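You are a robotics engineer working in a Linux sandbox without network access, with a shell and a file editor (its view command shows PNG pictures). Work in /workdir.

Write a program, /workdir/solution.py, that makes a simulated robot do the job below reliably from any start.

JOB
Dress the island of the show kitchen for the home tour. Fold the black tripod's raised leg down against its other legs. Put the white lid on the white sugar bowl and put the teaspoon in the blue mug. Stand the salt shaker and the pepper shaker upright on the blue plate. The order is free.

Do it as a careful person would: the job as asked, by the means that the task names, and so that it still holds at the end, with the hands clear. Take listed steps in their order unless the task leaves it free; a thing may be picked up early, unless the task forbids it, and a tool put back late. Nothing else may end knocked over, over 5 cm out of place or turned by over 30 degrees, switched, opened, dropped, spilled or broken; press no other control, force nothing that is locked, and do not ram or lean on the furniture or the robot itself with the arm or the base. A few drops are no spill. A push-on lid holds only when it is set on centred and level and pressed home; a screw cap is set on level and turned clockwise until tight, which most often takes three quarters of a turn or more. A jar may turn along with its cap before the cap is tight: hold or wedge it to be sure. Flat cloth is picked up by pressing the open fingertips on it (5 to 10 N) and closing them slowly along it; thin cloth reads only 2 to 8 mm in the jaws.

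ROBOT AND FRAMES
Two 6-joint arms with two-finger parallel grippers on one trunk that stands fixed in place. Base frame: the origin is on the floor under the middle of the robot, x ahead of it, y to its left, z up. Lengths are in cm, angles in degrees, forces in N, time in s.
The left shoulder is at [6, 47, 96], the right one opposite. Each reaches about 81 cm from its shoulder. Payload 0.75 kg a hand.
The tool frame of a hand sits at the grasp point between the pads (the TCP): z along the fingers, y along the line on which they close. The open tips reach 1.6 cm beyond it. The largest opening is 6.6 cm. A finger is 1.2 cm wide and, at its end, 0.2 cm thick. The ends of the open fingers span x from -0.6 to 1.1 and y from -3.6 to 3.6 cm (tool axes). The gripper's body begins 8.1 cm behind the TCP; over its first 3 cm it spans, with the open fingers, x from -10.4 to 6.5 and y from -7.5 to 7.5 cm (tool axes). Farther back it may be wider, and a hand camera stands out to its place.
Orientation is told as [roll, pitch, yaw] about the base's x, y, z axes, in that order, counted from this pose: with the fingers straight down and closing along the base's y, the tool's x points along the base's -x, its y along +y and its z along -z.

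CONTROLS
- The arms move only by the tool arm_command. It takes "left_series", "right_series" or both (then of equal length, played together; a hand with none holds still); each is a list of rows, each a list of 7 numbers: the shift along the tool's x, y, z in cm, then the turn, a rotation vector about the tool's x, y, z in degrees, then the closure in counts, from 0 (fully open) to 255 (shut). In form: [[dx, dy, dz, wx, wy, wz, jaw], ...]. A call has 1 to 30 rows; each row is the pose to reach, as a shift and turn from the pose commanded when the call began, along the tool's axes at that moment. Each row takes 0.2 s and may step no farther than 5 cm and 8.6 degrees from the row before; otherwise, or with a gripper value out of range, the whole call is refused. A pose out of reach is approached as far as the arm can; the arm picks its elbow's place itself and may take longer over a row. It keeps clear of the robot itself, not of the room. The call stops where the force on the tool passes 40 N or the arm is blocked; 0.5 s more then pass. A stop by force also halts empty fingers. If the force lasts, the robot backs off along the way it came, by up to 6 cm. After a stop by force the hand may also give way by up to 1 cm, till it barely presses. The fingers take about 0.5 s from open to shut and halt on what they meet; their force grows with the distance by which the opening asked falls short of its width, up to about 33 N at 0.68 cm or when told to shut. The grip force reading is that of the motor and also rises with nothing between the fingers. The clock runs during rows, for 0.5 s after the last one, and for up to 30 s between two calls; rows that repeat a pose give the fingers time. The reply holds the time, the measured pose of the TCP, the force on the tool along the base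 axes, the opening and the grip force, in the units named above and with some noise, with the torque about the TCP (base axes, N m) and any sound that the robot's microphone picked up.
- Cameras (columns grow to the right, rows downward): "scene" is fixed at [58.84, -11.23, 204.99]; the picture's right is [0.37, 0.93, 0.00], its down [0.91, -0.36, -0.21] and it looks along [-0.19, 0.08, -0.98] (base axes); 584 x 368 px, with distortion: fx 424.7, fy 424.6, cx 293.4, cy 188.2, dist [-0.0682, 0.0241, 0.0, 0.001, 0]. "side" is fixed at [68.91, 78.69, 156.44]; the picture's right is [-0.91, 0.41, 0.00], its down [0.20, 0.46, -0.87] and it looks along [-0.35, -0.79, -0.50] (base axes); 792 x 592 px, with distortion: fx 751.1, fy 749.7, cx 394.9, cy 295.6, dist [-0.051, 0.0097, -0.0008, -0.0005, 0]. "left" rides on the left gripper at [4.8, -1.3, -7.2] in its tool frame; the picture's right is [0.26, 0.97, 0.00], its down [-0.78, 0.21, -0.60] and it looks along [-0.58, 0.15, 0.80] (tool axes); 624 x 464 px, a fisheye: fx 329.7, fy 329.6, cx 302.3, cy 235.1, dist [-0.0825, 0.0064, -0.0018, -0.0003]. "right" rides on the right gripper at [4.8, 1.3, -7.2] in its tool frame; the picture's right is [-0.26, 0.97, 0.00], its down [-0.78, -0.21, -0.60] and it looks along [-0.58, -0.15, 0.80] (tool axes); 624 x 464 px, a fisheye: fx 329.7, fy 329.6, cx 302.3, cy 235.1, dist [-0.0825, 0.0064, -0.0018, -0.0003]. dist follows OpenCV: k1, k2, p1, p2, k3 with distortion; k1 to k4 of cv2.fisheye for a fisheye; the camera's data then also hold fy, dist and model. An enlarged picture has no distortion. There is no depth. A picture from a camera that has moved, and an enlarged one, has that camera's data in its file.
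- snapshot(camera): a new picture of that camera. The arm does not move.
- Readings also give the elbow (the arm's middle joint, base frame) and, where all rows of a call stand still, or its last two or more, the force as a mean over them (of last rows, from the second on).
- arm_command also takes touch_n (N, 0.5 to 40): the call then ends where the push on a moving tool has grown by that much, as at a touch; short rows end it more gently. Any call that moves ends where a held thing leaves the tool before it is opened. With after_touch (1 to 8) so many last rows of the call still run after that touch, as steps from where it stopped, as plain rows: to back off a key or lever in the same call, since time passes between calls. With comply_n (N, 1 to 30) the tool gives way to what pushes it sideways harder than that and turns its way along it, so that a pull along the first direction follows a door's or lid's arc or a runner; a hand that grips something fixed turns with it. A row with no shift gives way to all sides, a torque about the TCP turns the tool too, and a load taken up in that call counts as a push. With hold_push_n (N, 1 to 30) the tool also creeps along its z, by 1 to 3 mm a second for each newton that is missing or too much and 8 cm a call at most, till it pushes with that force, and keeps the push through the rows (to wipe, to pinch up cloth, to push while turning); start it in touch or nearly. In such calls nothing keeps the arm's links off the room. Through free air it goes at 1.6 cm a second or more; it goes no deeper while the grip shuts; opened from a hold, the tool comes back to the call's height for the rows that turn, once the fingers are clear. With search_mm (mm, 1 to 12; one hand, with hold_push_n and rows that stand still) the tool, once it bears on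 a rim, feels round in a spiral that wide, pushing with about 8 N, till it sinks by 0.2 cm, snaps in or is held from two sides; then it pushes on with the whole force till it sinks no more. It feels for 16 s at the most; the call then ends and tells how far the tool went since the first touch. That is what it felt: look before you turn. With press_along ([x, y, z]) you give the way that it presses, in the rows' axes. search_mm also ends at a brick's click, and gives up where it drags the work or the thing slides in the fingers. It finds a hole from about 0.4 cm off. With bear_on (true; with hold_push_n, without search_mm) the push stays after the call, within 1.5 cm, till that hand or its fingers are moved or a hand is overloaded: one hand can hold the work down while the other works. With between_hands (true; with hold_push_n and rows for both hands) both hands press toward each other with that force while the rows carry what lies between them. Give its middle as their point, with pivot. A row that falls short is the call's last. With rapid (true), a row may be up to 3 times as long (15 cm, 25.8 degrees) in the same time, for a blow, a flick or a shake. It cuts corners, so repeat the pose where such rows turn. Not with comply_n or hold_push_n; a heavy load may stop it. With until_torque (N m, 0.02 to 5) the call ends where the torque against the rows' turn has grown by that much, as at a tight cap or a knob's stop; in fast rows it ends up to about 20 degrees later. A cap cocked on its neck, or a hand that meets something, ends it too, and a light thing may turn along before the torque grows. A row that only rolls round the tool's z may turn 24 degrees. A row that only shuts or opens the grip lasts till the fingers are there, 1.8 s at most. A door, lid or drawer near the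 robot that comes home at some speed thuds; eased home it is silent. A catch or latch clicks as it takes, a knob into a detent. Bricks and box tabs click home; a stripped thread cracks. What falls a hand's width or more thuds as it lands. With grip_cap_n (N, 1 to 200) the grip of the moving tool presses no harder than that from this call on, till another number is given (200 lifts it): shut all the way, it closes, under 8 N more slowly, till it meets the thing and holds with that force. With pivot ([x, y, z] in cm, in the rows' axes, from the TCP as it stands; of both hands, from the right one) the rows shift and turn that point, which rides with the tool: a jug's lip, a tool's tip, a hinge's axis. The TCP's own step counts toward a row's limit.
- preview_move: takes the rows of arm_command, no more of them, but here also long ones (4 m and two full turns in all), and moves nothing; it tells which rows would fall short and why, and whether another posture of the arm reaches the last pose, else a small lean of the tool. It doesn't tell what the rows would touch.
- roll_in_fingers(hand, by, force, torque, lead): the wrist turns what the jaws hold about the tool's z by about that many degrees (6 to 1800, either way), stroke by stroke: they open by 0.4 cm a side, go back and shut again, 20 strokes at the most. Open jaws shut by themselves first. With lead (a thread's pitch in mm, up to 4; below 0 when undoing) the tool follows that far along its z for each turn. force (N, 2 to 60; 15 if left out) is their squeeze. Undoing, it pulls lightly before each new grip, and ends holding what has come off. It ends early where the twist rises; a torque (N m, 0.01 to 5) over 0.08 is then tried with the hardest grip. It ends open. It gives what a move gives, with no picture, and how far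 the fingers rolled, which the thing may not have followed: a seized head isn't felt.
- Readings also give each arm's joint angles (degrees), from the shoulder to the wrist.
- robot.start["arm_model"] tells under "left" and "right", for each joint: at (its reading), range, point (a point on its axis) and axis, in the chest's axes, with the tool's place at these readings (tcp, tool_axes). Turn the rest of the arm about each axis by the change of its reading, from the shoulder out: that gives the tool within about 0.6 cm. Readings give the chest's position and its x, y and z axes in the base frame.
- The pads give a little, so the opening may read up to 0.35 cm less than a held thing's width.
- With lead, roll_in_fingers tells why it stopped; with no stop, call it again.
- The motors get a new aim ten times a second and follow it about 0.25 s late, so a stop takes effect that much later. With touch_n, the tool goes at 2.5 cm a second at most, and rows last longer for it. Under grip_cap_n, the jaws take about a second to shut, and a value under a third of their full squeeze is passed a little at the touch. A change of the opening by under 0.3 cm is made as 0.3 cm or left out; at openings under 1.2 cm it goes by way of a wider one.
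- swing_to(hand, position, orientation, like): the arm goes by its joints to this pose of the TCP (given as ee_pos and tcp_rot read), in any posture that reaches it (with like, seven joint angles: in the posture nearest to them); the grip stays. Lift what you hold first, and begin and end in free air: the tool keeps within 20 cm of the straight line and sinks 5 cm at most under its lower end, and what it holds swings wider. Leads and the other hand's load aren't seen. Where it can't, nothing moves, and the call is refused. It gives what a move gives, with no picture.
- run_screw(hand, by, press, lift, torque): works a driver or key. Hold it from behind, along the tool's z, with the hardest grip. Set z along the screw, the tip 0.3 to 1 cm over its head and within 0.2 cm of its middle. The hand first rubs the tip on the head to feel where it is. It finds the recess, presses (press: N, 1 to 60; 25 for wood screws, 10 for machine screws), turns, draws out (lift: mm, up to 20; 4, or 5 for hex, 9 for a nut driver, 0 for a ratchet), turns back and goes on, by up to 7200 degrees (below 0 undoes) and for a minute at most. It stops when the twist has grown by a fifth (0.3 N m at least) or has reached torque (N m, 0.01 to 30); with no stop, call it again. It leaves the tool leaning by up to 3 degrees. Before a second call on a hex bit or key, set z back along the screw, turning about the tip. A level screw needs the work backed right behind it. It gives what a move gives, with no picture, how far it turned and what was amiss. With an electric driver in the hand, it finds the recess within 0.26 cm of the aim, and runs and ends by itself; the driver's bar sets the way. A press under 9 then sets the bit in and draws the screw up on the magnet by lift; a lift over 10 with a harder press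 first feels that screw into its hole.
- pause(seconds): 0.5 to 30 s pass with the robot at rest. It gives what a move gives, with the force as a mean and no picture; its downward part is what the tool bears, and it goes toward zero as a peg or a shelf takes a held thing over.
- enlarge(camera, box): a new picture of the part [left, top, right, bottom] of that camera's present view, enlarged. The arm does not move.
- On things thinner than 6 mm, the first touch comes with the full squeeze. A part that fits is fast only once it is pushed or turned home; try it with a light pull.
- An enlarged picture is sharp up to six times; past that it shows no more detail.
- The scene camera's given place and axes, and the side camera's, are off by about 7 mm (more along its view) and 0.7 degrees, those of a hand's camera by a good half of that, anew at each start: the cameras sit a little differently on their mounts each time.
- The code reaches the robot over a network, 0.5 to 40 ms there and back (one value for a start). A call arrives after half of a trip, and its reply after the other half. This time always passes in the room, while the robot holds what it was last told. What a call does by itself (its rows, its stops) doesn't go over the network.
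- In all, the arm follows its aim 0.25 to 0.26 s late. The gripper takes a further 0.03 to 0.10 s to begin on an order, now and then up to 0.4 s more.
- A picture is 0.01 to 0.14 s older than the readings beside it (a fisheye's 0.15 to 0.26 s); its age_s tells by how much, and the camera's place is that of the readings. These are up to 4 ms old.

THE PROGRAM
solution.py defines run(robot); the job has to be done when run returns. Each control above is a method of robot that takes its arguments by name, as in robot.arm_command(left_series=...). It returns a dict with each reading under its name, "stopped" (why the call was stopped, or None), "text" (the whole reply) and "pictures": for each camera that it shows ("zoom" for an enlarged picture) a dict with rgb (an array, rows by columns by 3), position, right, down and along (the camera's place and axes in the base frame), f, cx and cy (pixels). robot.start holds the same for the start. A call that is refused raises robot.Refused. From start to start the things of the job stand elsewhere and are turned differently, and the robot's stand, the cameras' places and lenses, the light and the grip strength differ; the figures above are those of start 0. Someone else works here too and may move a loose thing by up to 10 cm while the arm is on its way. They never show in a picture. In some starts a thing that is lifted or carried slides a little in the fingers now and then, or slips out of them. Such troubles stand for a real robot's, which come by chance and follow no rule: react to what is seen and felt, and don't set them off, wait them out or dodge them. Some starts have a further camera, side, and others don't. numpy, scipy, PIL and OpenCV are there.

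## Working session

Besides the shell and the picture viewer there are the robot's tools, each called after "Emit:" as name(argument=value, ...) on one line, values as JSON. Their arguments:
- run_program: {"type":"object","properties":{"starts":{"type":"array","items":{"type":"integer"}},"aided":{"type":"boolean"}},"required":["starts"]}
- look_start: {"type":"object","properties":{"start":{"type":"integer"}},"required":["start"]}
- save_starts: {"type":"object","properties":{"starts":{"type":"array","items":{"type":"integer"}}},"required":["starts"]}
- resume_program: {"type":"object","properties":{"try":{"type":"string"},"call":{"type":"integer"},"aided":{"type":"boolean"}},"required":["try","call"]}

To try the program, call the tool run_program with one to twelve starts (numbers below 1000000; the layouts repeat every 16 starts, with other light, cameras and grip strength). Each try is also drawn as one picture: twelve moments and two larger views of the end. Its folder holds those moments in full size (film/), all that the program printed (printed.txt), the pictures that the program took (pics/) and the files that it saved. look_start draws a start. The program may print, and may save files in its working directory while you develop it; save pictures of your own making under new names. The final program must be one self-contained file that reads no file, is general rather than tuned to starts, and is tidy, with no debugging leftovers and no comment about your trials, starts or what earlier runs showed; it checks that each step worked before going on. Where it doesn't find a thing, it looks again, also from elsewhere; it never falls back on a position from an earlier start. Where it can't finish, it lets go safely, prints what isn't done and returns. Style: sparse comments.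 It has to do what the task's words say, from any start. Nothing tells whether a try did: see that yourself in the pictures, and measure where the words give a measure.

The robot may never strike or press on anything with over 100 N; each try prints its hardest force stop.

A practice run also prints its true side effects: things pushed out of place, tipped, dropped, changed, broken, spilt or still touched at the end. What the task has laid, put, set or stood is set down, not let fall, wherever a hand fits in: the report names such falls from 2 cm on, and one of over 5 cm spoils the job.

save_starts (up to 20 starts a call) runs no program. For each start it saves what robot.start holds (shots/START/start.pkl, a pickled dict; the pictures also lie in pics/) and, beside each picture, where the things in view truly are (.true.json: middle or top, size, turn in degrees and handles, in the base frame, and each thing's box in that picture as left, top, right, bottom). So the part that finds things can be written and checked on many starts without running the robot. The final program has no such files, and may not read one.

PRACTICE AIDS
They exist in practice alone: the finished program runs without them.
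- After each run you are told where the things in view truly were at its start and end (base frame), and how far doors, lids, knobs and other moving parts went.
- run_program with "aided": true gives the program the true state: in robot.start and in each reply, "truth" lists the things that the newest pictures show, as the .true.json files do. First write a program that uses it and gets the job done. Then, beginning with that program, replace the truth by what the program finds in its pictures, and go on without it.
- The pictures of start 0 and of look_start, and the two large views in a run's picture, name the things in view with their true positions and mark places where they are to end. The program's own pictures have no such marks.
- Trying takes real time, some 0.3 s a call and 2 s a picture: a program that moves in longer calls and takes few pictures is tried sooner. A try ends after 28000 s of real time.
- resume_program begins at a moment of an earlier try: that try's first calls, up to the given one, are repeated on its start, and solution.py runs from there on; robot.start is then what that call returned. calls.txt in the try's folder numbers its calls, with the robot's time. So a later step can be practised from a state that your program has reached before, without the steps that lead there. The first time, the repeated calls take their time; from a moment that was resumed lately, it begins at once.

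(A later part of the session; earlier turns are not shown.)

```bash
cd /workdir/dev; cat src/15_shapes* src/20_arm*
```

```text
# ---------------------------------------------------------------- shapes and their outlines

def lathe(*profile, axes=np.eye(3)):
    """Convex slices of a round body, from (radius, height) pairs."""
    turn = np.radians(np.arange(0, 360, 7.5))
    rings = [np.c_[r * np.cos(turn), r * np.sin(turn), np.full(len(turn), z)] @ axes.T for r, z in profile]
    return [np.r_[a, b] for a, b in zip(rings, rings[1:])]


def bar(*stations):
    """Convex pieces of a bar along x, from (x, z, half width, half thickness) at each station."""
    section = np.array([(y * a, z * b) for a, b in ((1, 0.6), (0.8, 1)) for y in (-1, 1) for z in (-1, 1)])
    rings = [np.c_[np.full(8, x), section * (width, depth) + (0, z)] for x, z, width, depth in stations]
    return [np.r_[a, b] for a, b in zip(rings, rings[1:])]


def strokes(radius, height, slant):
    """Short strokes round a circle, at a slant to its radius."""
    return np.array([[rot_z(a) @ [radius, 0, height], rot_z(a + slant)[:, 0]] for a in range(0, 360, 10)])


def lines_across(places, half_width, height, count=8):
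    """Strokes along y at these places along x."""
    return np.array([[(x, y, height), (0, 1, 0)] for x in places for y in np.linspace(-half_width, half_width, count)])


@dataclass
class Shape:
    """Layers of convex parts, front to back, and the tone of each layer.

    Marks and sheen are strokes (point, direction) within the outline, of which only marks are
    sharp edges. Unseen parts only stand in the way.
    """
    layers: list
    tones: tuple = ()
    round: bool = True
    marks: np.ndarray = ()
    sheen: np.ndarray = ()
    unseen: list = field(default_factory=list)

    @property
    def parts(self):
        return [part for layer in self.layers for part in layer]

    @property
    def points(self):
        return np.concatenate(self.parts + self.unseen)


LID_SEAT, KNOB_HEIGHT = 5.8, 3.1
LID = Shape([lathe((3.85, 0.7), (3.92, 0.85), (3.82, 1.02), (2.4, 1.52), (0.68, 1.88), (0.52, 2.1), (0.52, 2.55),
                   (0.93, 2.9), (0.97, 3.15), (0.87, 3.5), (0.7, 3.6))], ("white",),
            unseen=lathe((3.28, 0), (3.32, 0.7)))
BOWL = Shape([lathe((3.5, 6.45), (3.5, 6.46)),
              lathe((2.8, 0), (2.85, 0.5), (3.6, 1.1), (4.2, 2.0), (4.45, 3.0), (4.38, 3.9), (4.08, 4.9),
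                    (3.82, 5.7), (3.92, 5.95), (3.92, 6.4), (3.8, 6.5))], ("shade", "white"))
COVERED_BOWL = Shape([[part + LID_SEAT * UP for part in LID.layers[0]], BOWL.layers[1]], ("white",))

MUG_FLOOR, MUG_RIM, MUG_MOUTH = 0.7, 9.5, 3.5
MUG_HANDLE = bar((3.9, 7.8, 0.6, 0.5), (5.8, 7.9, 0.6, 0.5), (7.3, 6.3, 0.6, 1.3))
MUG = Shape([lathe((MUG_MOUTH, 9.45), (MUG_MOUTH, 9.46)),
             lathe((3.4, 0), (3.8, 0.5), *[(3.88, z) for z in np.linspace(2, MUG_RIM, 5)])], ("grey", "blue"),
            unseen=MUG_HANDLE)
FILLED_MUG = replace(MUG, unseen=MUG_HANDLE + lathe((6.5, MUG_RIM), (6.5, 14)))

PLATE_FLOOR, PLATE_FLAT = 0.6, 5.85
PLATE = Shape([lathe((5.8, 0), (9.95, 1.8), (9.95, 2.0))], ("blue",))

SHAKER_RADIUS = 2.1
SHAKER = Shape([lathe((1.67, 6.84), (1.67, 7.84), (1.5, 8.1), (0.9, 8.66), (0.3, 8.82)),
                lathe((1.68, 3.35), (1.63, 5.2)), lathe((1.79, 0.45), (1.68, 3.35))],
               unseen=lathe((SHAKER_RADIUS, 0), (2.0, 3), (1.85, 5.8)))
# From above, a cap mirrors the room in radial sectors round a plain middle.
CAP = Shape([lathe((1.52, 8.1), (1.52, 8.11))], ("chrome",),
            sheen=np.r_[strokes(0.8, 8.55, 90), strokes(1.15, 8.35, 0), strokes(1.3, 8.2, 0)])

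SPOON_HANDLE = [(x, z, width, 0.08) for x, z, width in (
    (-6.9, 0.22, 0.27), (-6.6, 0.17, 0.44), (-5.6, 0.1, 0.45), (-4, 0.32, 0.41), (-2, 0.7, 0.32), (0, 1.08, 0.24),
    (1.7, 1.3, 0.2), (2.8, 1.12, 0.26))]
SPOON_BOWL = np.concatenate(lathe((1, 0.97), (0.85, 0.5), (0.45, 0.1), (0.1, 0))) * (2.2, 1.43, 1) + (4.85, 0, 0)
SPOON = Shape([bar(*SPOON_HANDLE) + [SPOON_BOWL]], ("steel",), round=False)

# The tripod's frame lies on the counter under its hub, x toward the head.
TRIPOD_AXIS = Pose(2.9 * UP, rot_y(-2.7))
LEG_LENGTH, LEG_BACK, LEG_ROLL = 18.2, 0.36, 9.8
LEG = Shape([bar(*[(-x, 0, 1.0, LEG_BACK) for x in np.linspace(0.5, LEG_LENGTH, 12)])], round=False)
UPPER_LEG = replace(LEG, marks=lines_across((-15.95, -3.75, -3.25), 0.4, LEG_BACK, 16))


def leg_pose(opening, roll=0.0):
    """A leg's frame on the tripod: at its hinge, y along the hinge, the leg along -x, z out of its back."""
    return TRIPOD_AXIS @ Pose(np.zeros(3), rot_x(LEG_ROLL + roll)) @ Pose(1.43 * UP, rot_y(opening))


TRIPOD_BODY = lathe((1.5, -0.2), (1.85, 0.3), (1.85, 3.0), (1.35, 3.6), *[(1.35, x) for x in np.linspace(6, 18.6, 6)],
                    (1.15, 18.9), (1.15, 20.6), (0.6, 21.3), (0.6, 22), axes=rot_y(90))
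TRIPOD_HEAD = bar((22, 0, 1.5, 1.3), (25, 0, 1.5, 1.3)) + bar((25.3, 0.8, 2.2, 4.9), (28.3, 0.8, 2.2, 4.9))
TRIPOD_PANELS = lines_across((3.95, 6.65, 8.8, 16.8), 0.7, 1.4, 16)
TRIPOD = Shape([[TRIPOD_AXIS.apply(part) for part in TRIPOD_BODY + TRIPOD_HEAD]
                + [leg_pose(*leg).apply(part) for leg in ((7.7, -120), (2.2, 120)) for part in LEG.parts]],
               ("dark",), round=False, marks=np.stack([TRIPOD_AXIS.apply(TRIPOD_PANELS[:, 0]), TRIPOD_PANELS[:, 1]], 1),
               unseen=[part + (23.4, 3, 0) for part in lathe((1.6, 3), (1.6, 5.5))])


def draw_parts(view, parts, pose, mask):
    """Fill the parts into the mask; returns the corners of each one's outline, as points and pixels."""
    pixels = view.project(pose.apply(np.concatenate(parts))).astype(np.float32)
    hulls = []
    for part, flat in zip(parts, np.split(pixels, np.cumsum([len(part) for part in parts]))):
        corners = cv2.convexHull(flat, returnPoints=False)[:, 0]
        cv2.fillConvexPoly(mask, np.round(8 * flat[corners]).astype(np.int32), 1, shift=3)
        hulls.append((part[corners], flat[corners]))
    return hulls


def disc(radius):
    return cv2.getStructuringElement(cv2.MORPH_ELLIPSE, (2 * radius + 1, 2 * radius + 1))


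def pick(image, pixels):
    """The image's values at the nearest pixels."""
    columns, rows = np.moveaxis(np.round(pixels).astype(int), -1, 0)
    return image[np.clip(rows, 0, image.shape[0] - 1), np.clip(columns, 0, image.shape[1] - 1)]


class Edges:
    """A view's edges, against which shapes are fitted; hidden masks what stands in front."""

    def __init__(self, view, hidden=None):
        self.view = view
        self.hidden = np.zeros(view.rgb.shape[:2], np.uint8) if hidden is None else hidden
        light = blur(np.log(view.rgb + np.float32(25)), 0.8)
        across, down = (cv2.Sobel(light, cv2.CV_32F, k, 1 - k, scale=1 / 8) for k in (1, 0))
        self.slopes = np.dstack([across, down])
        slope = across + 1j * down
        self.directions = np.square(slope).sum(-1) / (np.square(np.abs(slope)).sum(-1) + 0.03 ** 2)

    def without(self, parts, pose, margin=5):
        """The same edges with these parts in front of them."""
        other, mask = copy.copy(self), np.zeros_like(self.hidden)
        draw_parts(self.view, parts, pose, mask)
        other.hidden = self.hidden | cv2.dilate(mask, disc(margin))
        return other

    def outline(self, shape, pose):
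        """Points on the shape's outline, in its own frame, with their normals in the picture."""
        mask, found = np.zeros_like(self.hidden), [np.zeros((0, 5))]
        for layer in shape.layers:
            for points, pixels in draw_parts(self.view, layer, pose, mask):
                spans = np.roll(pixels, -1, 0) - pixels
                ends = np.cumsum(norm(spans))
                marks = np.arange(0.5, ends[-1], 2.0)
                side = np.searchsorted(ends, marks)
                share = (1 - (ends[side] - marks) / norm(spans[side]))[:, None]
                normals = unit(spans[side][:, ::-1] * [1, -1])
                free = pick(mask, pixels[side] + share * spans[side] + 2 * normals) == 0
                found.append(np.c_[points[side] + share * (np.roll(points, -1, 0) - points)[side], normals][free])
        points, directions = np.reshape([*shape.marks, *shape.sheen], (-1, 2, 3)).swapaxes(0, 1)
        spans = self.view.project(pose.apply(points + 0.01 * directions)) - self.view.project(pose.apply(points))
        found = np.concatenate(found + [np.c_[points, unit(spans[:, ::-1] * [1, -1])]])
        return found[:, :3], found[:, 3:]

    def visible(self, pixels):
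        return self.view.shows(pixels, 4) & (pick(self.hidden, pixels) == 0)

    def shown(self, shape, pose):
        """How many points of the outline are in sight."""
        return self.visible(self.view.project(pose.apply(self.outline(shape, pose)[0]))).sum()

    def agreement(self, shape, poses, smear=0):
        """How well the edges run along the shape at each of some nearby poses: near 1 if they do, near 0 by chance."""
        points, normals = (part[::1 + smear] for part in self.outline(shape, poses[0]))
        directions = ndimage.gaussian_filter(self.directions, smear) if smear else self.directions
        pixels = self.view.project([pose.apply(points) for pose in poses])
        along, seen = (pick(directions, pixels) * np.square(normals @ [1, -1j])).real, self.visible(pixels)
        return (along * seen).sum(-1) / np.maximum(seen.sum(-1), 80 / (1 + smear))

    def nearest_edges(self, shape, pose, reach):
        """Points of the outline, their normals, and the edges found within reach of them."""
        points, normals = self.outline(replace(shape, sheen=()), pose)
        pixels = self.view.project(pose.apply(points))
        offsets = np.arange(-1.5 * reach, 1.5 * reach + 0.1, 0.5)
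        probes = (pixels[:, None] + offsets[:, None] * normals[:, None]).astype(np.float32)
        slopes = cv2.remap(self.slopes, probes[..., 0], probes[..., 1], cv2.INTER_LINEAR)
        strength = norm(np.einsum("nskc,nk->nsc", slopes.reshape(len(pixels), -1, 2, 3), normals))
        peaks = (strength[:, 1:-1] >= strength[:, :-2]) & (strength[:, 1:-1] > strength[:, 2:])
        merit = np.sqrt(strength[:, 1:-1]) * peaks * np.exp(-0.5 * np.square(offsets[1:-1] / reach))
        rows, best = np.arange(len(pixels)), merit.argmax(1) + 1
        exact = offsets[best] + 0.5 * peak_offset(*(strength[rows, best + k] for k in (-1, 0, 1)))
        edges = pixels + np.clip(exact, -2 * reach, 2 * reach)[:, None] * normals
        clear = (merit.max(1) > 0.1) & self.visible(pixels)
        return points[clear], normals[clear], edges[clear]


def fit_score(sights, shape, pose):
    return float(np.mean([edges.agreement(shape, [pose])[0] for edges in sights]))


def refine(sights, shape, placing, start, spread):
    """The parameters near start that put the outline of placing(parameters) on the pictures' edges."""
    x = np.array(start, float)
    for reach in (3, 2, 1.5):
        found = [(edges.view, *edges.nearest_edges(shape, placing(x), reach)) for edges in sights]

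        def misses(trial):
            pose = placing(trial)
            return np.concatenate([((view.project(pose.apply(points)) - edges) * normals).sum(1, keepdims=True)
                                   for view, points, normals, edges in found])

        x = robust_fit(misses, x, (reach / 2,), prior=np.asarray(spread) / 4, anchor=np.zeros(len(x)))
    return x


def ranked_trials(sights, shape, placing, centre, spread, tries, smear=0):
    samples = 2 * qmc.Halton(len(spread), scramble=False).random(tries) - 1
    trials = np.r_[[centre], centre + samples * spread]
    poses = [placing(x) for x in trials]
    return trials[np.argsort(-sum(edges.agreement(shape, poses, smear) for edges in sights))]


def search(sights, shape, placing, spread, tries=400):
    """The best fit, and its score, of a shape whose pose is placing(parameters), these within spread of zero."""
    starts = [np.zeros(len(spread))]
    for size in (1.0, 0.35):
        starts += list(ranked_trials(sights, shape, placing, starts[-1], size * np.array(spread), tries)[1::-1])
    fits = [refine(sights, shape, placing, x, spread) for x in starts] + starts[-1:]
    return max(((x, fit_score(sights, shape, placing(x))) for x in fits), key=lambda fit: fit[1])


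def wide_search(sights, shape, placing, spread, peaks=4):
    """Like search, for a spread of many pixels: the best peaks in smeared edges are searched closely."""
    spread, fits = np.array(spread, float), []
    trials = ranked_trials(sights, shape, placing, np.zeros(len(spread)), spread, 2500, smear=4)
    for _ in range(peaks):
        centre = trials[0]
        x, score = search(sights, shape, lambda x: placing(centre + x), 0.2 * spread, tries=200)
        fits.append((centre + x, score))
        trials = trials[np.abs((trials - centre) / spread).max(1) > 0.25]
    return max(fits, key=lambda fit: fit[1])


def on_counter(pose):
    """A placing that shifts a pose along the counter and, given a third parameter, turns it."""
    return lambda x: Pose(pose.p + [x[0], x[1], 0], rot_z(sum(x[2:])) @ pose.R)


# ---------------------------------------------------------------- arms

UPPER_ARM, FOREARM, HAND_LENGTH, UPPER_ARM_LEAN = 30.585, 30.0, 20.0, 11.22
WRIST_TO_TOOL = np.array([[0.0, 0, 1], [0, 1, 0], [-1, 0, 0]])
JOINT_LOW = np.array([-150, -70, 28, -150, 12, -168])
JOINT_HIGH = np.array([150, 66, 165, 150, 122, 168])
FULL_GAP = 6.6

# A joint rests short of its aim by SAG per N m of weight, give or take its friction.
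SAG = np.array([0, 0.192, 0.1, 0, 0.3, 0])
FRICTION = np.array([0.18, 0.3, 0.2, 0.12, 0.15, 0.15])
FRICTION_PER_LOAD = np.array([0, 0.094, 0.043, 0, 0.15, 0])
# With the elbow straighter than this, opposed friction in shoulder and elbow reads as a collision.
STRETCHED = 54.0

# Calibration of an arm: joint offsets, bending per N m, camera mount, place of the shoulder.
CALIBRATION_PRIOR = np.r_[[1.5, 1, 1, 3, 3, 3], [0.08, 0.1, 0.3], [0.45] * 3, [0.25] * 3, [0.05] * 3]


class Arm:
    """One arm. Joints are waist, shoulder, elbow, forearm roll, wrist pitch and tool roll."""

    def __init__(self, robot, side):
        self.robot, self.side = robot, side
        self.outward = 1 if side == "left" else -1
        self.signs = np.array([-self.outward, 1, 1, -self.outward, 1, -self.outward])
        start = robot.start
        self.shoulder = np.add(start["arm_model"][side]["point"][1], start["chest position"])
        self.calibration = np.zeros(len(CALIBRATION_PRIOR))
        self.sightings = []
        self.learned = {1: np.zeros(6), 0: np.zeros(6), -1: np.zeros(6)}
        self.senses = np.zeros(6, int)
        self.jaw = 0
        self.take_readings(start)
        self.aim, self.aim_known = self.chain(self.read)[0], False
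        self.mount = self.aim.inverse() @ View(start["pictures"][side]).pose

    def chain(self, q):
        """Nominal tool pose, and a point on each joint's axis with its direction."""
        waist = rot_z(q[0])
        elbow = self.shoulder + waist @ rot_y(q[1] + UPPER_ARM_LEAN)[:, 2] * UPPER_ARM
        forearm = waist @ rot_y(q[1] + q[2] - 90)
        wrist = elbow + forearm[:, 0] * FOREARM
        rolled = forearm @ rot_x(q[3])
        tool = rolled @ rot_y(q[4]) @ rot_x(q[5]) @ WRIST_TO_TOOL
        points = np.array([self.shoulder, self.shoulder, elbow, wrist, wrist, wrist])
        axes = np.array([UP, waist[:, 1], waist[:, 1], forearm[:, 0], rolled[:, 1], tool[:, 2]])
        return Pose(wrist + tool[:, 2] * HAND_LENGTH, tool), points, axes

    def solve(self, pose):
        """Nominal joints for a tool pose, elbow up; None if it is too far."""
        wrist = pose.p - pose.R[:, 2] * HAND_LENGTH - self.shoulder
        far = norm(wrist)
        if not 12 < far < UPPER_ARM + FOREARM - 0.02:
            return None
        lift = math.acos((UPPER_ARM ** 2 + far ** 2 - FOREARM ** 2) / (2 * UPPER_ARM * far))
        bend = math.acos((far ** 2 - UPPER_ARM ** 2 - FOREARM ** 2) / (2 * UPPER_ARM * FOREARM))
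        shoulder = math.degrees(math.acos(wrist[2] / far) - lift) - UPPER_ARM_LEAN
        elbow = math.degrees(bend) + UPPER_ARM_LEAN
        m = (rot_z(heading(wrist)) @ rot_y(shoulder + elbow - 90)).T @ pose.R @ WRIST_TO_TOOL.T
        pitch = math.degrees(math.acos(np.clip(m[0, 0], -1, 1)))
        return np.array([heading(wrist), shoulder, elbow, heading([-m[2, 0], m[1, 0]]), pitch,
                         heading([m[0, 2], m[0, 1]])])

    def weights(self, q):
        """Torque of the arm's own weight about each joint, in N m."""
        tool, points, axes = self.chain(q)
        middles = np.array([(points[1] + points[2]) / 2, (points[2] + points[3]) / 2, points[3] + 8 * tool.R[:, 2]])
        carried = np.array([[1, 1, 1]] * 2 + [[0, 1, 1]] + [[0, 0, 1]] * 3) * [0.8, 0.8, 0.9]
        levers = carried @ middles - carried.sum(1)[:, None] * points
        return 0.0981 * (axes[:, 1] * levers[:, 0] - axes[:, 0] * levers[:, 1])

    def joint_errors(self, q, calibration):
        return calibration[:6] + np.insert(calibration[6:9], [0, 2, 3], 0) * self.weights(q)

    def true_pose(self, read, calibration=None):
        calibration = self.calibration if calibration is None else calibration
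        return self.chain(read + self.joint_errors(read, calibration))[0].shifted(calibration[15:])

    def camera_pose(self, read, calibration):
        return self.true_pose(read, calibration) @ self.mount.nudged(calibration[9:15])

    def joints_for(self, pose):
        """The readings at which the tool truly has this pose; None if it cannot get there."""
        q = self.solve(pose.shifted(-self.calibration[15:]))
        if q is None:
            return None
        q = q - self.joint_errors(q, self.calibration)
        return q if ((q > JOINT_LOW) & (q < JOINT_HIGH)).all() else None

    @property
    def pose(self):
        return self.true_pose(self.read)

    def take_readings(self, reply):
        q = np.delete(reply[self.side + "_joint angles"], 2) * self.signs
        turn = Rotation.from_euler("xyz", reply[self.side + "_tcp_rot"], degrees=True).as_matrix() @ FINGERS_DOWN
        tool, points, axes = self.chain(q)
        jacobian = np.r_[np.radians(np.cross(axes, tool.p - points).T) / 0.015, axes.T / 0.1, np.eye(6) / 0.08]
        error = np.r_[(reply[self.side + "_ee_pos"] - tool.p) / 0.015, to_rotvec(turn @ tool.R.T) / 0.1, np.zeros(6)]
        self.read = q + np.linalg.lstsq(jacobian, error, rcond=None)[0]
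        self.gap = reply[self.side + "_finger_gap"]

    def aim_for(self, q, senses):
        """The aim that brings the joints to rest at q when they get there turning in these senses."""
        load = self.weights(q)
        learned = np.array([self.learned[s][j] for j, s in enumerate(senses)])
        return q - SAG * load + senses * (FRICTION + FRICTION_PER_LOAD * np.abs(load)) + learned

    def swing(self, q):
        """A free-air move to an absolute pose, after which the commanded pose is known."""
        senses = np.sign(q - self.read).astype(int)
        aim = self.aim_for(q, senses)
        tool = self.chain(aim)[0]
        angles = Rotation.from_matrix(tool.R @ FINGERS_DOWN).as_euler("xyz", degrees=True)
        self.command(self.robot.swing_to, hand=self.side, position=tool.p.tolist(), orientation=angles.tolist(),
                     like=np.insert(aim * self.signs, 2, 0).tolist())
        self.aim, self.aim_known, self.senses = tool, True, senses

    def command(self, control, **arguments):
        try:
            reply = control(**arguments)
        except self.robot.Refused as refusal:
            raise Trouble(f"the {self.side} arm refused: {refusal}") from refusal
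        self.take_readings(reply)
        if reply["stopped"]:
            self.senses = np.zeros(6, int)
            self.aim, self.aim_known = self.chain(self.read - 0.6 * SAG * self.weights(self.read))[0], False
            kind = Dropped if "left the tool" in reply["stopped"] else Trouble
            raise kind(f"the {self.side} arm stopped: {reply['stopped']}")

    def send(self, aims):
        """Command a list of (tool pose, jaw) pairs, cut into rows and calls that the robot takes."""
        rows, last = [], self.aim
        for pose, jaw in aims:
            count = math.ceil(max(norm(pose.p - last.p) / 4.5, norm(to_rotvec(pose.R @ last.R.T)) / 8, 1e-9))
            rows += [(last.towards(pose, (k + 1) / count), jaw) for k in range(count)]
            last = pose
        for part in np.array_split(np.arange(len(rows)), math.ceil(len(rows) / 30)):
            back = self.aim.inverse()
            steps = [(back @ rows[k][0], rows[k][1]) for k in part]
            series = [[*step.p.tolist(), *to_rotvec(step.R).tolist(), int(jaw)] for step, jaw in steps]
            self.jaw = rows[part[-1]][1]
            self.command(self.robot.arm_command, **{self.side + "_series": series})
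            self.aim = rows[part[-1]][0]

    def follow(self, path, learn=True):
        """Drive the readings through a list of joint vectors, one a row, allowing for friction."""
        aims, last, senses = [], self.read, self.senses
        for q in path:
            turning = np.abs(q - last) > 0.02
            senses = np.where(turning, np.sign(q - last), senses).astype(int)
            if min(q[2], last[2]) < STRETCHED and senses[1] * senses[2] < 0:
                stairs, senses = self.stairs(last, q, senses)
                aims += stairs
            else:
                aims.append(self.aim_for(q, senses))
            last = q
        self.send([(self.chain(aim)[0], self.jaw) for aim in aims + aims[-1:] * 2])
        self.senses = senses
        if learn and not self.aim_known:
            self.aim = self.chain(self.aim_for(self.read, senses))[0]
        elif learn:
            for j, sense in enumerate(senses):
                lesson = 0.7 * np.clip(last[j] - self.read[j], -0.5, 0.5) * abs(sense)
                self.learned[sense][j] = np.clip(self.learned[sense][j] + lesson, -0.8, 0.8)

    def hurry(self, path):
        """Follow a path through free air, twice as fast in its middle."""
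        self.follow([q for k, q in enumerate(path) if k % 2 or not 3 <= k < len(path) - 6])

    def stairs(self, start, end, senses):
        """Turn shoulder and elbow by turns, the one that lifts the hand first, the other relaxed."""
        first, second = (1, 2) if senses[1] < 0 else (2, 1)
        count = math.ceil(max(min(abs(end - start)[1:3]), 0.01) / 0.6)
        aims = []
        for k in range(count):
            before, after = (start + (end - start) * share / count for share in (k, k + 1))
            halfway = after.copy()
            halfway[second] = before[second]
            for q, resting in ((halfway, second), (after, first)):
                state = np.where(np.arange(6) == resting, 0, senses)
                aims += [self.aim_for(q, state)] * 2
        return aims, state

    def line(self, goal, step=1.0):
        """Joint vectors along the straight line to a pose, slowing toward its end."""
        here = self.pose
        length = max(norm(goal.p - here.p) / step, norm(to_rotvec(goal.R @ here.R.T)) / (4 * step))
        count = math.ceil(length + 1.5) if length > 0.3 else 1
        shares = 1 - np.linspace(1, 0, count + 1)[1:] ** 1.5
        path = [self.joints_for(here.towards(goal, share)) for share in shares]
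        if any(q is None for q in path) or np.abs(np.diff([self.read] + path, axis=0)).max() > 40:
            raise Trouble(f"the {self.side} arm cannot move straight there")
        return path

    def move(self, goal, step=1.0, within=None, learn=True):
        """Move straight to a pose; with within, correct until the tool is that near."""
        self.follow(self.line(goal, step), learn)
        for _ in range(3 if within else 0):
            if norm(goal.p - self.pose.p) < within:
                break
            self.follow(self.line(goal), learn)

    def open_to(self, gap, rows=1):
        jaws = np.linspace(self.jaw, 255 * (1 - gap / FULL_GAP), rows + 1)[1:]
        self.send([(self.aim, round(jaw)) for jaw in jaws])

    def picture(self):
        """A picture of the hand camera, and the readings that go with it."""
        view = View(self.robot.snapshot(camera=self.side)["pictures"][self.side])
        return view, self.solve(view.pose @ self.mount.inverse())

    def sight_errors(self, calibration, move_points=None):
        """By how much the matched rays miss their points on the counter, in standard deviations."""
        errors = []
        for read, rays, points in self.sightings:
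            camera = self.camera_pose(read, calibration)
            towards = ((move_points(points) if move_points else points) - camera.p) @ camera.R
            spread = np.hypot(0.0015, 0.04 / norm(towards))
            miss = (unit(towards) - rays) / spread[:, None]
            errors.append((miss / (1 + np.square(miss).mean() / 4) ** 0.25).ravel())
        return np.concatenate(errors + [calibration / CALIBRATION_PRIOR])

    def refit(self):
        self.calibration = least_squares(self.sight_errors, self.calibration, x_scale=CALIBRATION_PRIOR, max_nfev=8).x

    def sight(self, grain, view, read, rough=False):
        """Keep what a picture shows of the counter's grain, if anything."""
        found = grain.locate(view.placed(self.camera_pose(read, self.calibration)), rough)
        if found:
            self.sightings.append((read, *found))
        return found is not None

    def look(self, grain):
        """A new picture at the camera's true pose; it also refines the calibration."""
        view, read = self.picture()
        if self.sight(grain, view, read):
            self.refit()
        return view.placed(self.camera_pose(read, self.calibration))


def calibrate_overhead(arms, given, mapped):
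    """Fit the overhead camera's pose, near the given one, together with both arms.

    The arms' sightings refer to a map that was made with the camera at mapped.
    """
    prior = np.array([0.5, 0.5, 1.0, 0.5, 0.5, 0.5])

    def mover(change):
        pose = given.nudged(change)
        return lambda points: meet_plane(pose.p, (points - mapped.p) @ mapped.R @ pose.R.T, TOP)

    def errors(x):
        parts = [arm.sight_errors(c, mover(x[:6])) for arm, c in zip(arms, np.split(x[6:], len(arms)))]
        return np.concatenate(parts + [x[:6] / prior])

    start = np.concatenate([mapped.p - given.p, to_rotvec(mapped.R @ given.R.T)] + [arm.calibration for arm in arms])
    x = least_squares(errors, start, x_scale=np.r_[prior, np.tile(CALIBRATION_PRIOR, len(arms))], max_nfev=15).x
    for arm, calibration in zip(arms, np.split(x[6:], len(arms))):
        arm.calibration = calibration
        arm.sightings = [(read, rays, mover(x[:6])(points)) for read, rays, points in arm.sightings]
    return given.nudged(x[:6])


def calibrate(arms, mosaic, pictures):
    """Match each arm's pictures roughly, then all anew from the joint fit; returns the overhead camera's pose."""
    pose = mosaic.pose
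    for rough in (True, False):
        grain = GrainMap(mosaic.placed(pose))
        for arm in arms:
            arm.sightings = []
            for view, read in pictures[arm.side]:
                if arm.sight(grain, view, read, rough) and rough:
                    arm.refit()
        pose = calibrate_overhead(arms, mosaic.pose, pose)
    return pose
```

```bash
cd /workdir/dev; cat src/30_route* src/40_survey*
```

```text
# ---------------------------------------------------------------- keeping clear

# Cross-sections of a finger: tool z, lowest and highest x, inner and outer y beyond half the gap.
FINGER = np.array([[1.6, -0.25, 0.85, 0.0, 0.25], [0.0, -0.9, 1.25, 0.1, 0.8], [-2.0, -1.6, 1.7, 0.25, 1.75],
                   [-4.0, -2.35, 2.6, 0.4, 2.5], [-5.5, -2.75, 2.75, 0.5, 2.65], [-7.0, -2.1, 2.1, 0.5, 2.65]])


def box_points(*ranges, spacing=1.5):
    axes = [np.linspace(low, high, math.ceil((high - low) / spacing) + 1) for low, high in ranges]
    points = np.array(list(itertools.product(*axes)))
    return points[(points[..., None] == np.array(ranges)).any((1, 2))]


HAND_PARTS = [box_points((-2.2, 2.2), (-7.5, 7.5), (-10.5, -8.1), spacing=2.2),
              box_points((-3.4, 3.4), (-2.6, 2.6), (-22, -10), spacing=2.6),
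              box_points((-11, -5), (-2.5, 2.5), (-14, -9), spacing=2.5),
              box_points((4.2, 6.4), (-2.3, 2.3), (-8.8, -7.0), spacing=2.3)]


def finger_parts(gap):
    depths = np.r_[1.6, 0.8, np.arange(0, -7.1, -1)]
    sections = list(zip(depths, *(np.interp(-depths, -FINGER[:, 0], FINGER[:, k]) for k in range(1, 5))))
    parts = []
    for side in (-1, 1):
        rings = [[[x, side * (gap / 2 + y), z] for x in (x0, x1) for y in (y0, y1)] for z, x0, x1, y0, y1 in sections]
        parts += [np.array(a + b) for a, b in zip(rings, rings[1:])]
    return parts


@functools.lru_cache
def hand_points(gap):
    return np.unique(np.concatenate(HAND_PARTS + finger_parts(gap)), axis=0)


class Obstacles:
    """Upright posts (x, y, radius, top) on a level floor."""

    def __init__(self, posts=(), floor=TOP):
        self.posts, self.floor = np.reshape(posts, (-1, 4)), floor

    def __add__(self, other):
        return Obstacles(np.r_[self.posts, other.posts], max(self.floor, other.floor))

    @classmethod
    def around(cls, shape, pose):
        parts = [pose.apply(part) for layer in shape.layers for part in layer] + list(map(pose.apply, shape.unseen))
        middles = [(part.min(0) + part.max(0))[:2] / 2 for part in parts]
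        return cls([[*c, norm(part[:, :2] - c).max(), part[:, 2].max()] for c, part in zip(middles, parts)])

    def taller(self, by):
        return Obstacles(self.posts + [0, 0, 0, by], self.floor)

    def drop(self, points):
        """How far the points can sink before one of them meets something."""
        beside, above = self.gaps(points)
        return above[beside < 0].min(initial=points[:, 2].min() - self.floor)

    def gaps(self, points):
        """How far each point is beside, and above, each post."""
        return cdist(points[:, :2], self.posts[:, :2]) - self.posts[:, 2], points[:, 2:] - self.posts[:, 3]

    def clearance(self, points, floor=True):
        beside, above = self.gaps(points)
        apart = np.hypot(np.maximum(beside, 0), np.maximum(above, 0)) + np.minimum(np.maximum(beside, above), 0)
        return apart.min(initial=points[:, 2].min() - self.floor if floor else np.inf)

    def rise_needed(self, points, margin):
        beside, above = self.gaps(points)
        return (margin - above)[beside < margin].max(initial=max(self.floor + margin - points[:, 2].min(), 0))


def swept_points(arm, q, outline):
    """The outline that rides with the tool, and the underside of the forearm."""
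    _, joints, axes = arm.chain(q)
    forearm = np.linspace(joints[2], joints[3], 9)[:, None] + 2.5 * np.outer((-1, 0, 1), axes[2]) - 3.5 * UP
    return np.r_[arm.true_pose(q).apply(outline), forearm.reshape(-1, 3)]


def joint_path(arm, start, end):
    count = math.ceil(max(np.abs(end - start).max() / 6, norm(arm.true_pose(end).p - arm.true_pose(start).p) / 2, 1))
    return list(np.linspace(start, end, count + 1)[1:])


def straight_path(arm, start, end):
    a, b = arm.true_pose(start), arm.true_pose(end)
    count = math.ceil(max(norm(b.p - a.p) / 1.5, norm(to_rotvec(b.R @ a.R.T)) / 4, 1))
    path = [arm.joints_for(a.towards(b, (k + 1) / count)) for k in range(count - 1)] + [end]
    smooth = all(q is not None for q in path) and np.abs(np.diff([start] + path, axis=0)).max() < 25
    return path if smooth else None


def raised(arm, q, rise):
    """Joints that hold the tool this much higher, drawn in or tipped up where needed."""
    if rise < 0.05:
        return q
    pose = arm.true_pose(q)
    out = unit((pose.p - arm.shoulder) * [1, 1, 0])
    for tip, back in itertools.product((0, 5, 10, 20, 35, -10), (0, 1, 2, 4, 7)):
        higher = arm.joints_for(pose.nudged(np.r_[UP * rise - back * out, tip * np.cross(out, UP)]))
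        if higher is not None and higher[2] > min(q[2], STRETCHED) - 8 and np.abs(higher - q).max() < 90:
            return higher
    return None


def route(arm, start, end, obstacles, outline, margin=1.8, level=False):
    """A way between two joint vectors that rises only as far as it must; with level, in a straight line."""
    way = (straight_path if level else joint_path)(arm, start, end)
    if way is None:
        return None
    way = [start] + way
    clouds = [swept_points(arm, q, outline) for q in way]
    ends = [min(margin, obstacles.clearance(clouds[k])) for k in (0, -1)]
    travel = np.r_[0, np.cumsum(norm(np.diff(clouds, axis=0)).max(1))]
    margins = np.minimum(margin, np.minimum(ends[0] + 0.4 * travel, ends[1] + 0.4 * (travel[-1] - travel)))
    for extra in (-0.1, 0.8, 2.0):
        rises = np.array([obstacles.rise_needed(cloud, m + extra) for cloud, m in zip(clouds, margins)])
        rises = (ndimage.maximum_filter1d(rises, 3) - 0.8 * np.abs(travel - travel[:, None])).max(1)
        stops = [start] + [raised(arm, q, rise) for q, rise in zip(way, rises)] + [end]
        if any(q is None for q in stops):
            return None
        path = [q for a, b in zip(stops, stops[1:]) for q in straight_path(arm, a, b) or joint_path(arm, a, b)]
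        if min(obstacles.clearance(swept_points(arm, q, outline)) for q in path) > min(*ends, 0.7 * margin) - 0.2:
            return path
    return None


# ---------------------------------------------------------------- finding things from above

COUNTER_COLOUR = np.array([1.14, 0.96, 0.9])


def ramp(value, low, high):
    return np.clip((value - low) / (high - low), 0, 1)


class Survey(Edges):
    """The overhead picture, turned to look straight down, with the tone of each pixel."""

    def __init__(self, mosaic):
        grid, view = Grid(0.1), copy.copy(mosaic)
        view.rgb, seen = mosaic.sample(grid.points(TOP))
        view.pose = Pose(mosaic.pose.p, np.array([[0.0, 1, 0], [1, 0, 0], [0, 0, -1]]))
        view.focal = np.full(2, (view.pose.p[2] - TOP) / grid.step)
        view.centre = (view.pose.p[:2] - grid.low)[::-1] / grid.step
        super().__init__(view)
        colours = blur(view.rgb, 1.0)
        middle = np.median(colours[240:500, 350:1250][seen[240:500, 350:1250]], 0)
        red, green, blue = np.moveaxis(np.log((colours + 4) / (middle + 4) * COUNTER_COLOUR, dtype=np.float32), -1, 0)
        plain = 1 - ramp(np.hypot(red - blue, 2 * green - red - blue), 0.13, 0.26)
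        dark = 1 - ramp(green, -0.7, -0.2)
        bluish = ramp(blue - red, 0.25, 0.5)
        small = sum(tone - cv2.morphologyEx(blur(tone, 2), cv2.MORPH_OPEN, disc(26)) for tone in (plain, bluish))
        contrast = blur(norm(self.slopes), 3)
        self.tones = {"grey": plain * seen, "white": plain * ramp(green, 0.05, 0.35), "dark": dark * seen,
                      "blue": bluish, "steel": np.clip(small, 0, 1) * (1 - dark)}
        self.tones["shade"] = self.tones["grey"] * (1 - self.tones["white"])
        self.tones["chrome"] = self.tones["steel"] * ramp(contrast, 0.03, 0.09)
        self.foreign = seen & ((plain * green > 0.4) | (green < -1.1) | (red - green > 0.7))
        self.claimed, self.spectra = np.zeros_like(self.hidden), {}

    def correlate(self, name, image, kernel):
        """The image's correlation with a kernel that is centred on pixel zero, at half the size."""
        if name not in self.spectra:
            self.spectra[name] = fft.fft2(sum(image[i::2, j::2] for i in (0, 1) for j in (0, 1)) / 4)
        return fft.ifft2(self.spectra[name] * np.conj(fft.fft2(kernel))).real

    def candidates(self, shape, count, base=TOP, rest=np.eye(3)):
        """Poses at which the shape's top layer matches the picture's edges and tone best."""
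        top = replace(shape, layers=shape.layers[:1])
        height = base + (np.concatenate(top.parts) @ rest[2]).mean()
        middle = np.array([56.0, 2.0, base])
        centre = self.view.project([*middle[:2], height])
        size = np.array(self.hidden.shape) // 2
        best, turns = np.zeros(size), np.zeros(size)
        for yaw in [0] if shape.round else range(0, 360, 4):
            pose = Pose(middle, rot_z(yaw) @ rest)
            points, normals = self.outline(top, pose)
            columns, rows = np.round((self.view.project(pose.apply(points)) - centre) / 2).astype(int).T
            lines = np.zeros(size, np.complex64)
            np.add.at(lines, (rows, columns), np.square(normals @ [1, 1j]) / len(points))
            area = np.roll(self.tone_weights(top, pose)[0][::2, ::2], -np.round(centre[::-1] / 2).astype(int), (0, 1))
            tone = np.maximum(self.correlate(shape.tones[0], self.tones[shape.tones[0]], 4 * area), 0)
            match = (self.correlate("edges", self.directions, lines) + 0.3) * tone
            turns, best = np.where(match > best, yaw, turns), np.maximum(best, match)
        peaks = np.argwhere((best == ndimage.maximum_filter(best, 11)) & (best > 0.02))
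        peaks = peaks[np.argsort(-best[tuple(peaks.T)])[:count]]
        rays = np.c_[(2 * peaks[:, ::-1] + 0.5 - self.view.centre) / self.view.focal, np.ones(len(peaks))]
        places = meet_plane(self.view.pose.p, rays @ self.view.pose.R.T, height)
        return [Pose(np.r_[place[:2], base], rot_z(turns[tuple(peak)]) @ rest) for place, peak in zip(places, peaks)]

    def tone_weights(self, shape, pose):
        """For each layer, weights that average over it; what surrounds a slim thing counts against it."""
        covered, weights = np.zeros_like(self.hidden), []
        for layer in shape.layers:
            before = covered.copy()
            draw_parts(self.view, layer, pose, covered)
            weights.append((covered - before) / np.float32(cv2.countNonZero(covered - before) + 1))
        if shape.tones[0] in ("steel", "chrome", "dark"):
            band = cv2.dilate(covered, disc(6)) - cv2.dilate(covered, disc(2))
            weights[0] -= band / np.float32(cv2.countNonZero(band) + 1)
        return weights

    def rating(self, shape, pose):
        shares = [np.vdot(self.tones[tone], w) for tone, w in zip(shape.tones, self.tone_weights(shape, pose))]
        return fit_score([self], shape, pose) * min(shares)

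    def find(self, shape, least, count=5, **placement):
        """The poses at which the shape is rated above least, best first."""
        rated = []
        for pose in self.candidates(shape, count, **placement):
            x, _ = search([self], shape, on_counter(pose), [0.6, 0.6] if shape.round else [0.8, 0.8, 4], tries=200)
            rated.append((self.rating(shape, on_counter(pose)(x)), on_counter(pose)(x)))
        found = []
        for rating, pose in sorted(rated, key=lambda entry: -entry[0]):
            if rating > least and all(norm(pose.p - other.p) > 3.5 for other in found):
                found.append(pose)
        return found

    def claim(self, shape, pose):
        """Keep what has been recognised from being taken for something else as well."""
        covered = np.zeros_like(self.hidden)
        draw_parts(self.view, shape.parts + shape.unseen, pose, covered)
        self.claimed |= cv2.dilate(covered, disc(8))
        for tone in ("steel", "chrome"):
            self.tones[tone] = self.tones[tone] * (1 - cv2.dilate(covered, disc(2)))
            self.spectra.pop(tone, None)

    def first(self, shape, least):
        for pose in self.find(shape, least):
            self.claim(replace(shape, unseen=[]) if shape is MUG else shape, pose)
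            return pose
        return None

    def handle_turn(self, mug):
        body = np.zeros_like(self.hidden)
        draw_parts(self.view, MUG.parts, mug, body)
        beyond = (self.tones["blue"] - 0.4) * (1 - cv2.dilate(body, disc(2)))

        def blueness(yaw):
            handle = np.zeros_like(body)
            draw_parts(self.view, MUG_HANDLE, Pose(mug.p, rot_z(yaw)), handle)
            return beyond[handle > 0].sum()

        return rot_z(max(range(0, 360, 4), key=blueness))

    def mouth(self, mug):
        """The relative brightness of what shows within the mug's rim."""
        points = Grid(0.1, (-3, -3), (3, 3)).points(MUG_RIM)
        light = np.log(blur(self.view.sample(mug.p + points)[0].mean(-1), 1.0) + 12)[norm(points[..., :2]) < 3]
        return light - np.median(light)

    def leg_opening(self, tripod):
        return max(range(54), key=lambda opening: fit_score([self], UPPER_LEG, tripod @ leg_pose(opening)))

    def clutter(self, beyond):
        """Posts round whatever else stands on the counter beyond some x; only a white plate is low."""
        plate = self.first(replace(PLATE, tones=("white",)), 0.15)
        posts = [[*plate.p[:2], 10.0, TOP + 3.5]] if plate else []
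        grid = Grid(0.1)
        other = (blur(self.foreign, 4) > 0.5) & (self.claimed == 0) & (grid.points(TOP)[..., 0] > beyond)
        depth = cv2.distanceTransform(np.uint8(other), cv2.DIST_L2, 5)
        while depth.max() > 13:
            cell = np.unravel_index(depth.argmax(), depth.shape)
            posts.append([*grid.at(cell, 0)[:2], grid.step * depth[cell] + 1, TOP + 12])
            cv2.circle(depth, cell[::-1], int(depth[cell]) + 10, 0, -1)
        return Obstacles(posts)


@dataclass
class Things:
    """Where everything is; None or missing where it has not been found."""
    tripod: Pose = None
    opening: float = None
    lid: Pose = None
    bowl: Pose = None
    covered: bool = False
    mug: Pose = None
    mouth: np.ndarray = None
    filled: bool = False
    spoon: Pose = None
    plate: Pose = None
    shakers: list = field(default_factory=list)
    clutter: Obstacles = Obstacles()

    def on_plate(self, shaker):
        return self.plate is not None and norm((shaker.p - self.plate.p)[:2]) < PLATE_FLAT - SHAKER_RADIUS + 0.4

    def loose_shakers(self):
        return [shaker for shaker in self.shakers if not self.on_plate(shaker)]

    def obstacles(self, *without):
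        things = [(TRIPOD, self.tripod), (LID, self.lid), (COVERED_BOWL if self.covered else BOWL, self.bowl),
                  (FILLED_MUG if self.filled else MUG, self.mug), (SPOON, self.spoon), (PLATE, self.plate),
                  *[(SHAKER, shaker) for shaker in self.shakers]]
        if self.tripod and all(self.tripod is not other for other in without):
            things += [(LEG, self.tripod @ leg_pose(self.opening + doubt)) for doubt in (-4, 5)]
        return sum((Obstacles.around(shape, pose) for shape, pose in things
                    if pose and all(pose is not other for other in without)), self.clutter)


def find_things(survey, empty_mouth=None):
    things = Things(tripod=survey.first(TRIPOD, 0.14), mug=survey.first(MUG, 0.15), bowl=survey.first(BOWL, 0.45))
    if things.tripod:
        things.opening = survey.leg_opening(things.tripod)
        survey.claim(LEG, things.tripod @ leg_pose(things.opening))
    if things.mug:
        things.mug = Pose(things.mug.p, survey.handle_turn(things.mug))
        survey.claim(MUG, things.mug)
        things.mouth = survey.mouth(things.mug)
        things.filled = empty_mouth is not None and np.mean(np.abs(things.mouth - empty_mouth) > 0.2) > 0.02
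    if things.bowl:
        things.lid = survey.first(LID, 0.55)
    else:
        things.bowl = survey.first(COVERED_BOWL, 0.5)
        things.covered = things.bowl is not None
    things.plate = next(iter(survey.find(PLATE, 0.4, count=2)), None)
    things.spoon = survey.first(SPOON, 0.45 if things.filled else 0.33)
    things.filled &= things.spoon is None
    for cap in survey.find(CAP, 0.14, count=8)[:2]:
        if things.on_plate(cap):
            top = cap.p + 8.1 * UP
            cap = Pose(meet_plane(survey.view.pose.p, top - survey.view.pose.p, top[2] + PLATE_FLOOR) - 8.1 * UP)
        things.shakers.append(cap)
    for shape, pose in [(PLATE, things.plate)] * bool(things.plate) + [(SHAKER, shaker) for shaker in things.shakers]:
        survey.claim(shape, pose)
    things.clutter = survey.clutter(things.tripod.p[0] if things.tripod else 45)
    return things
```

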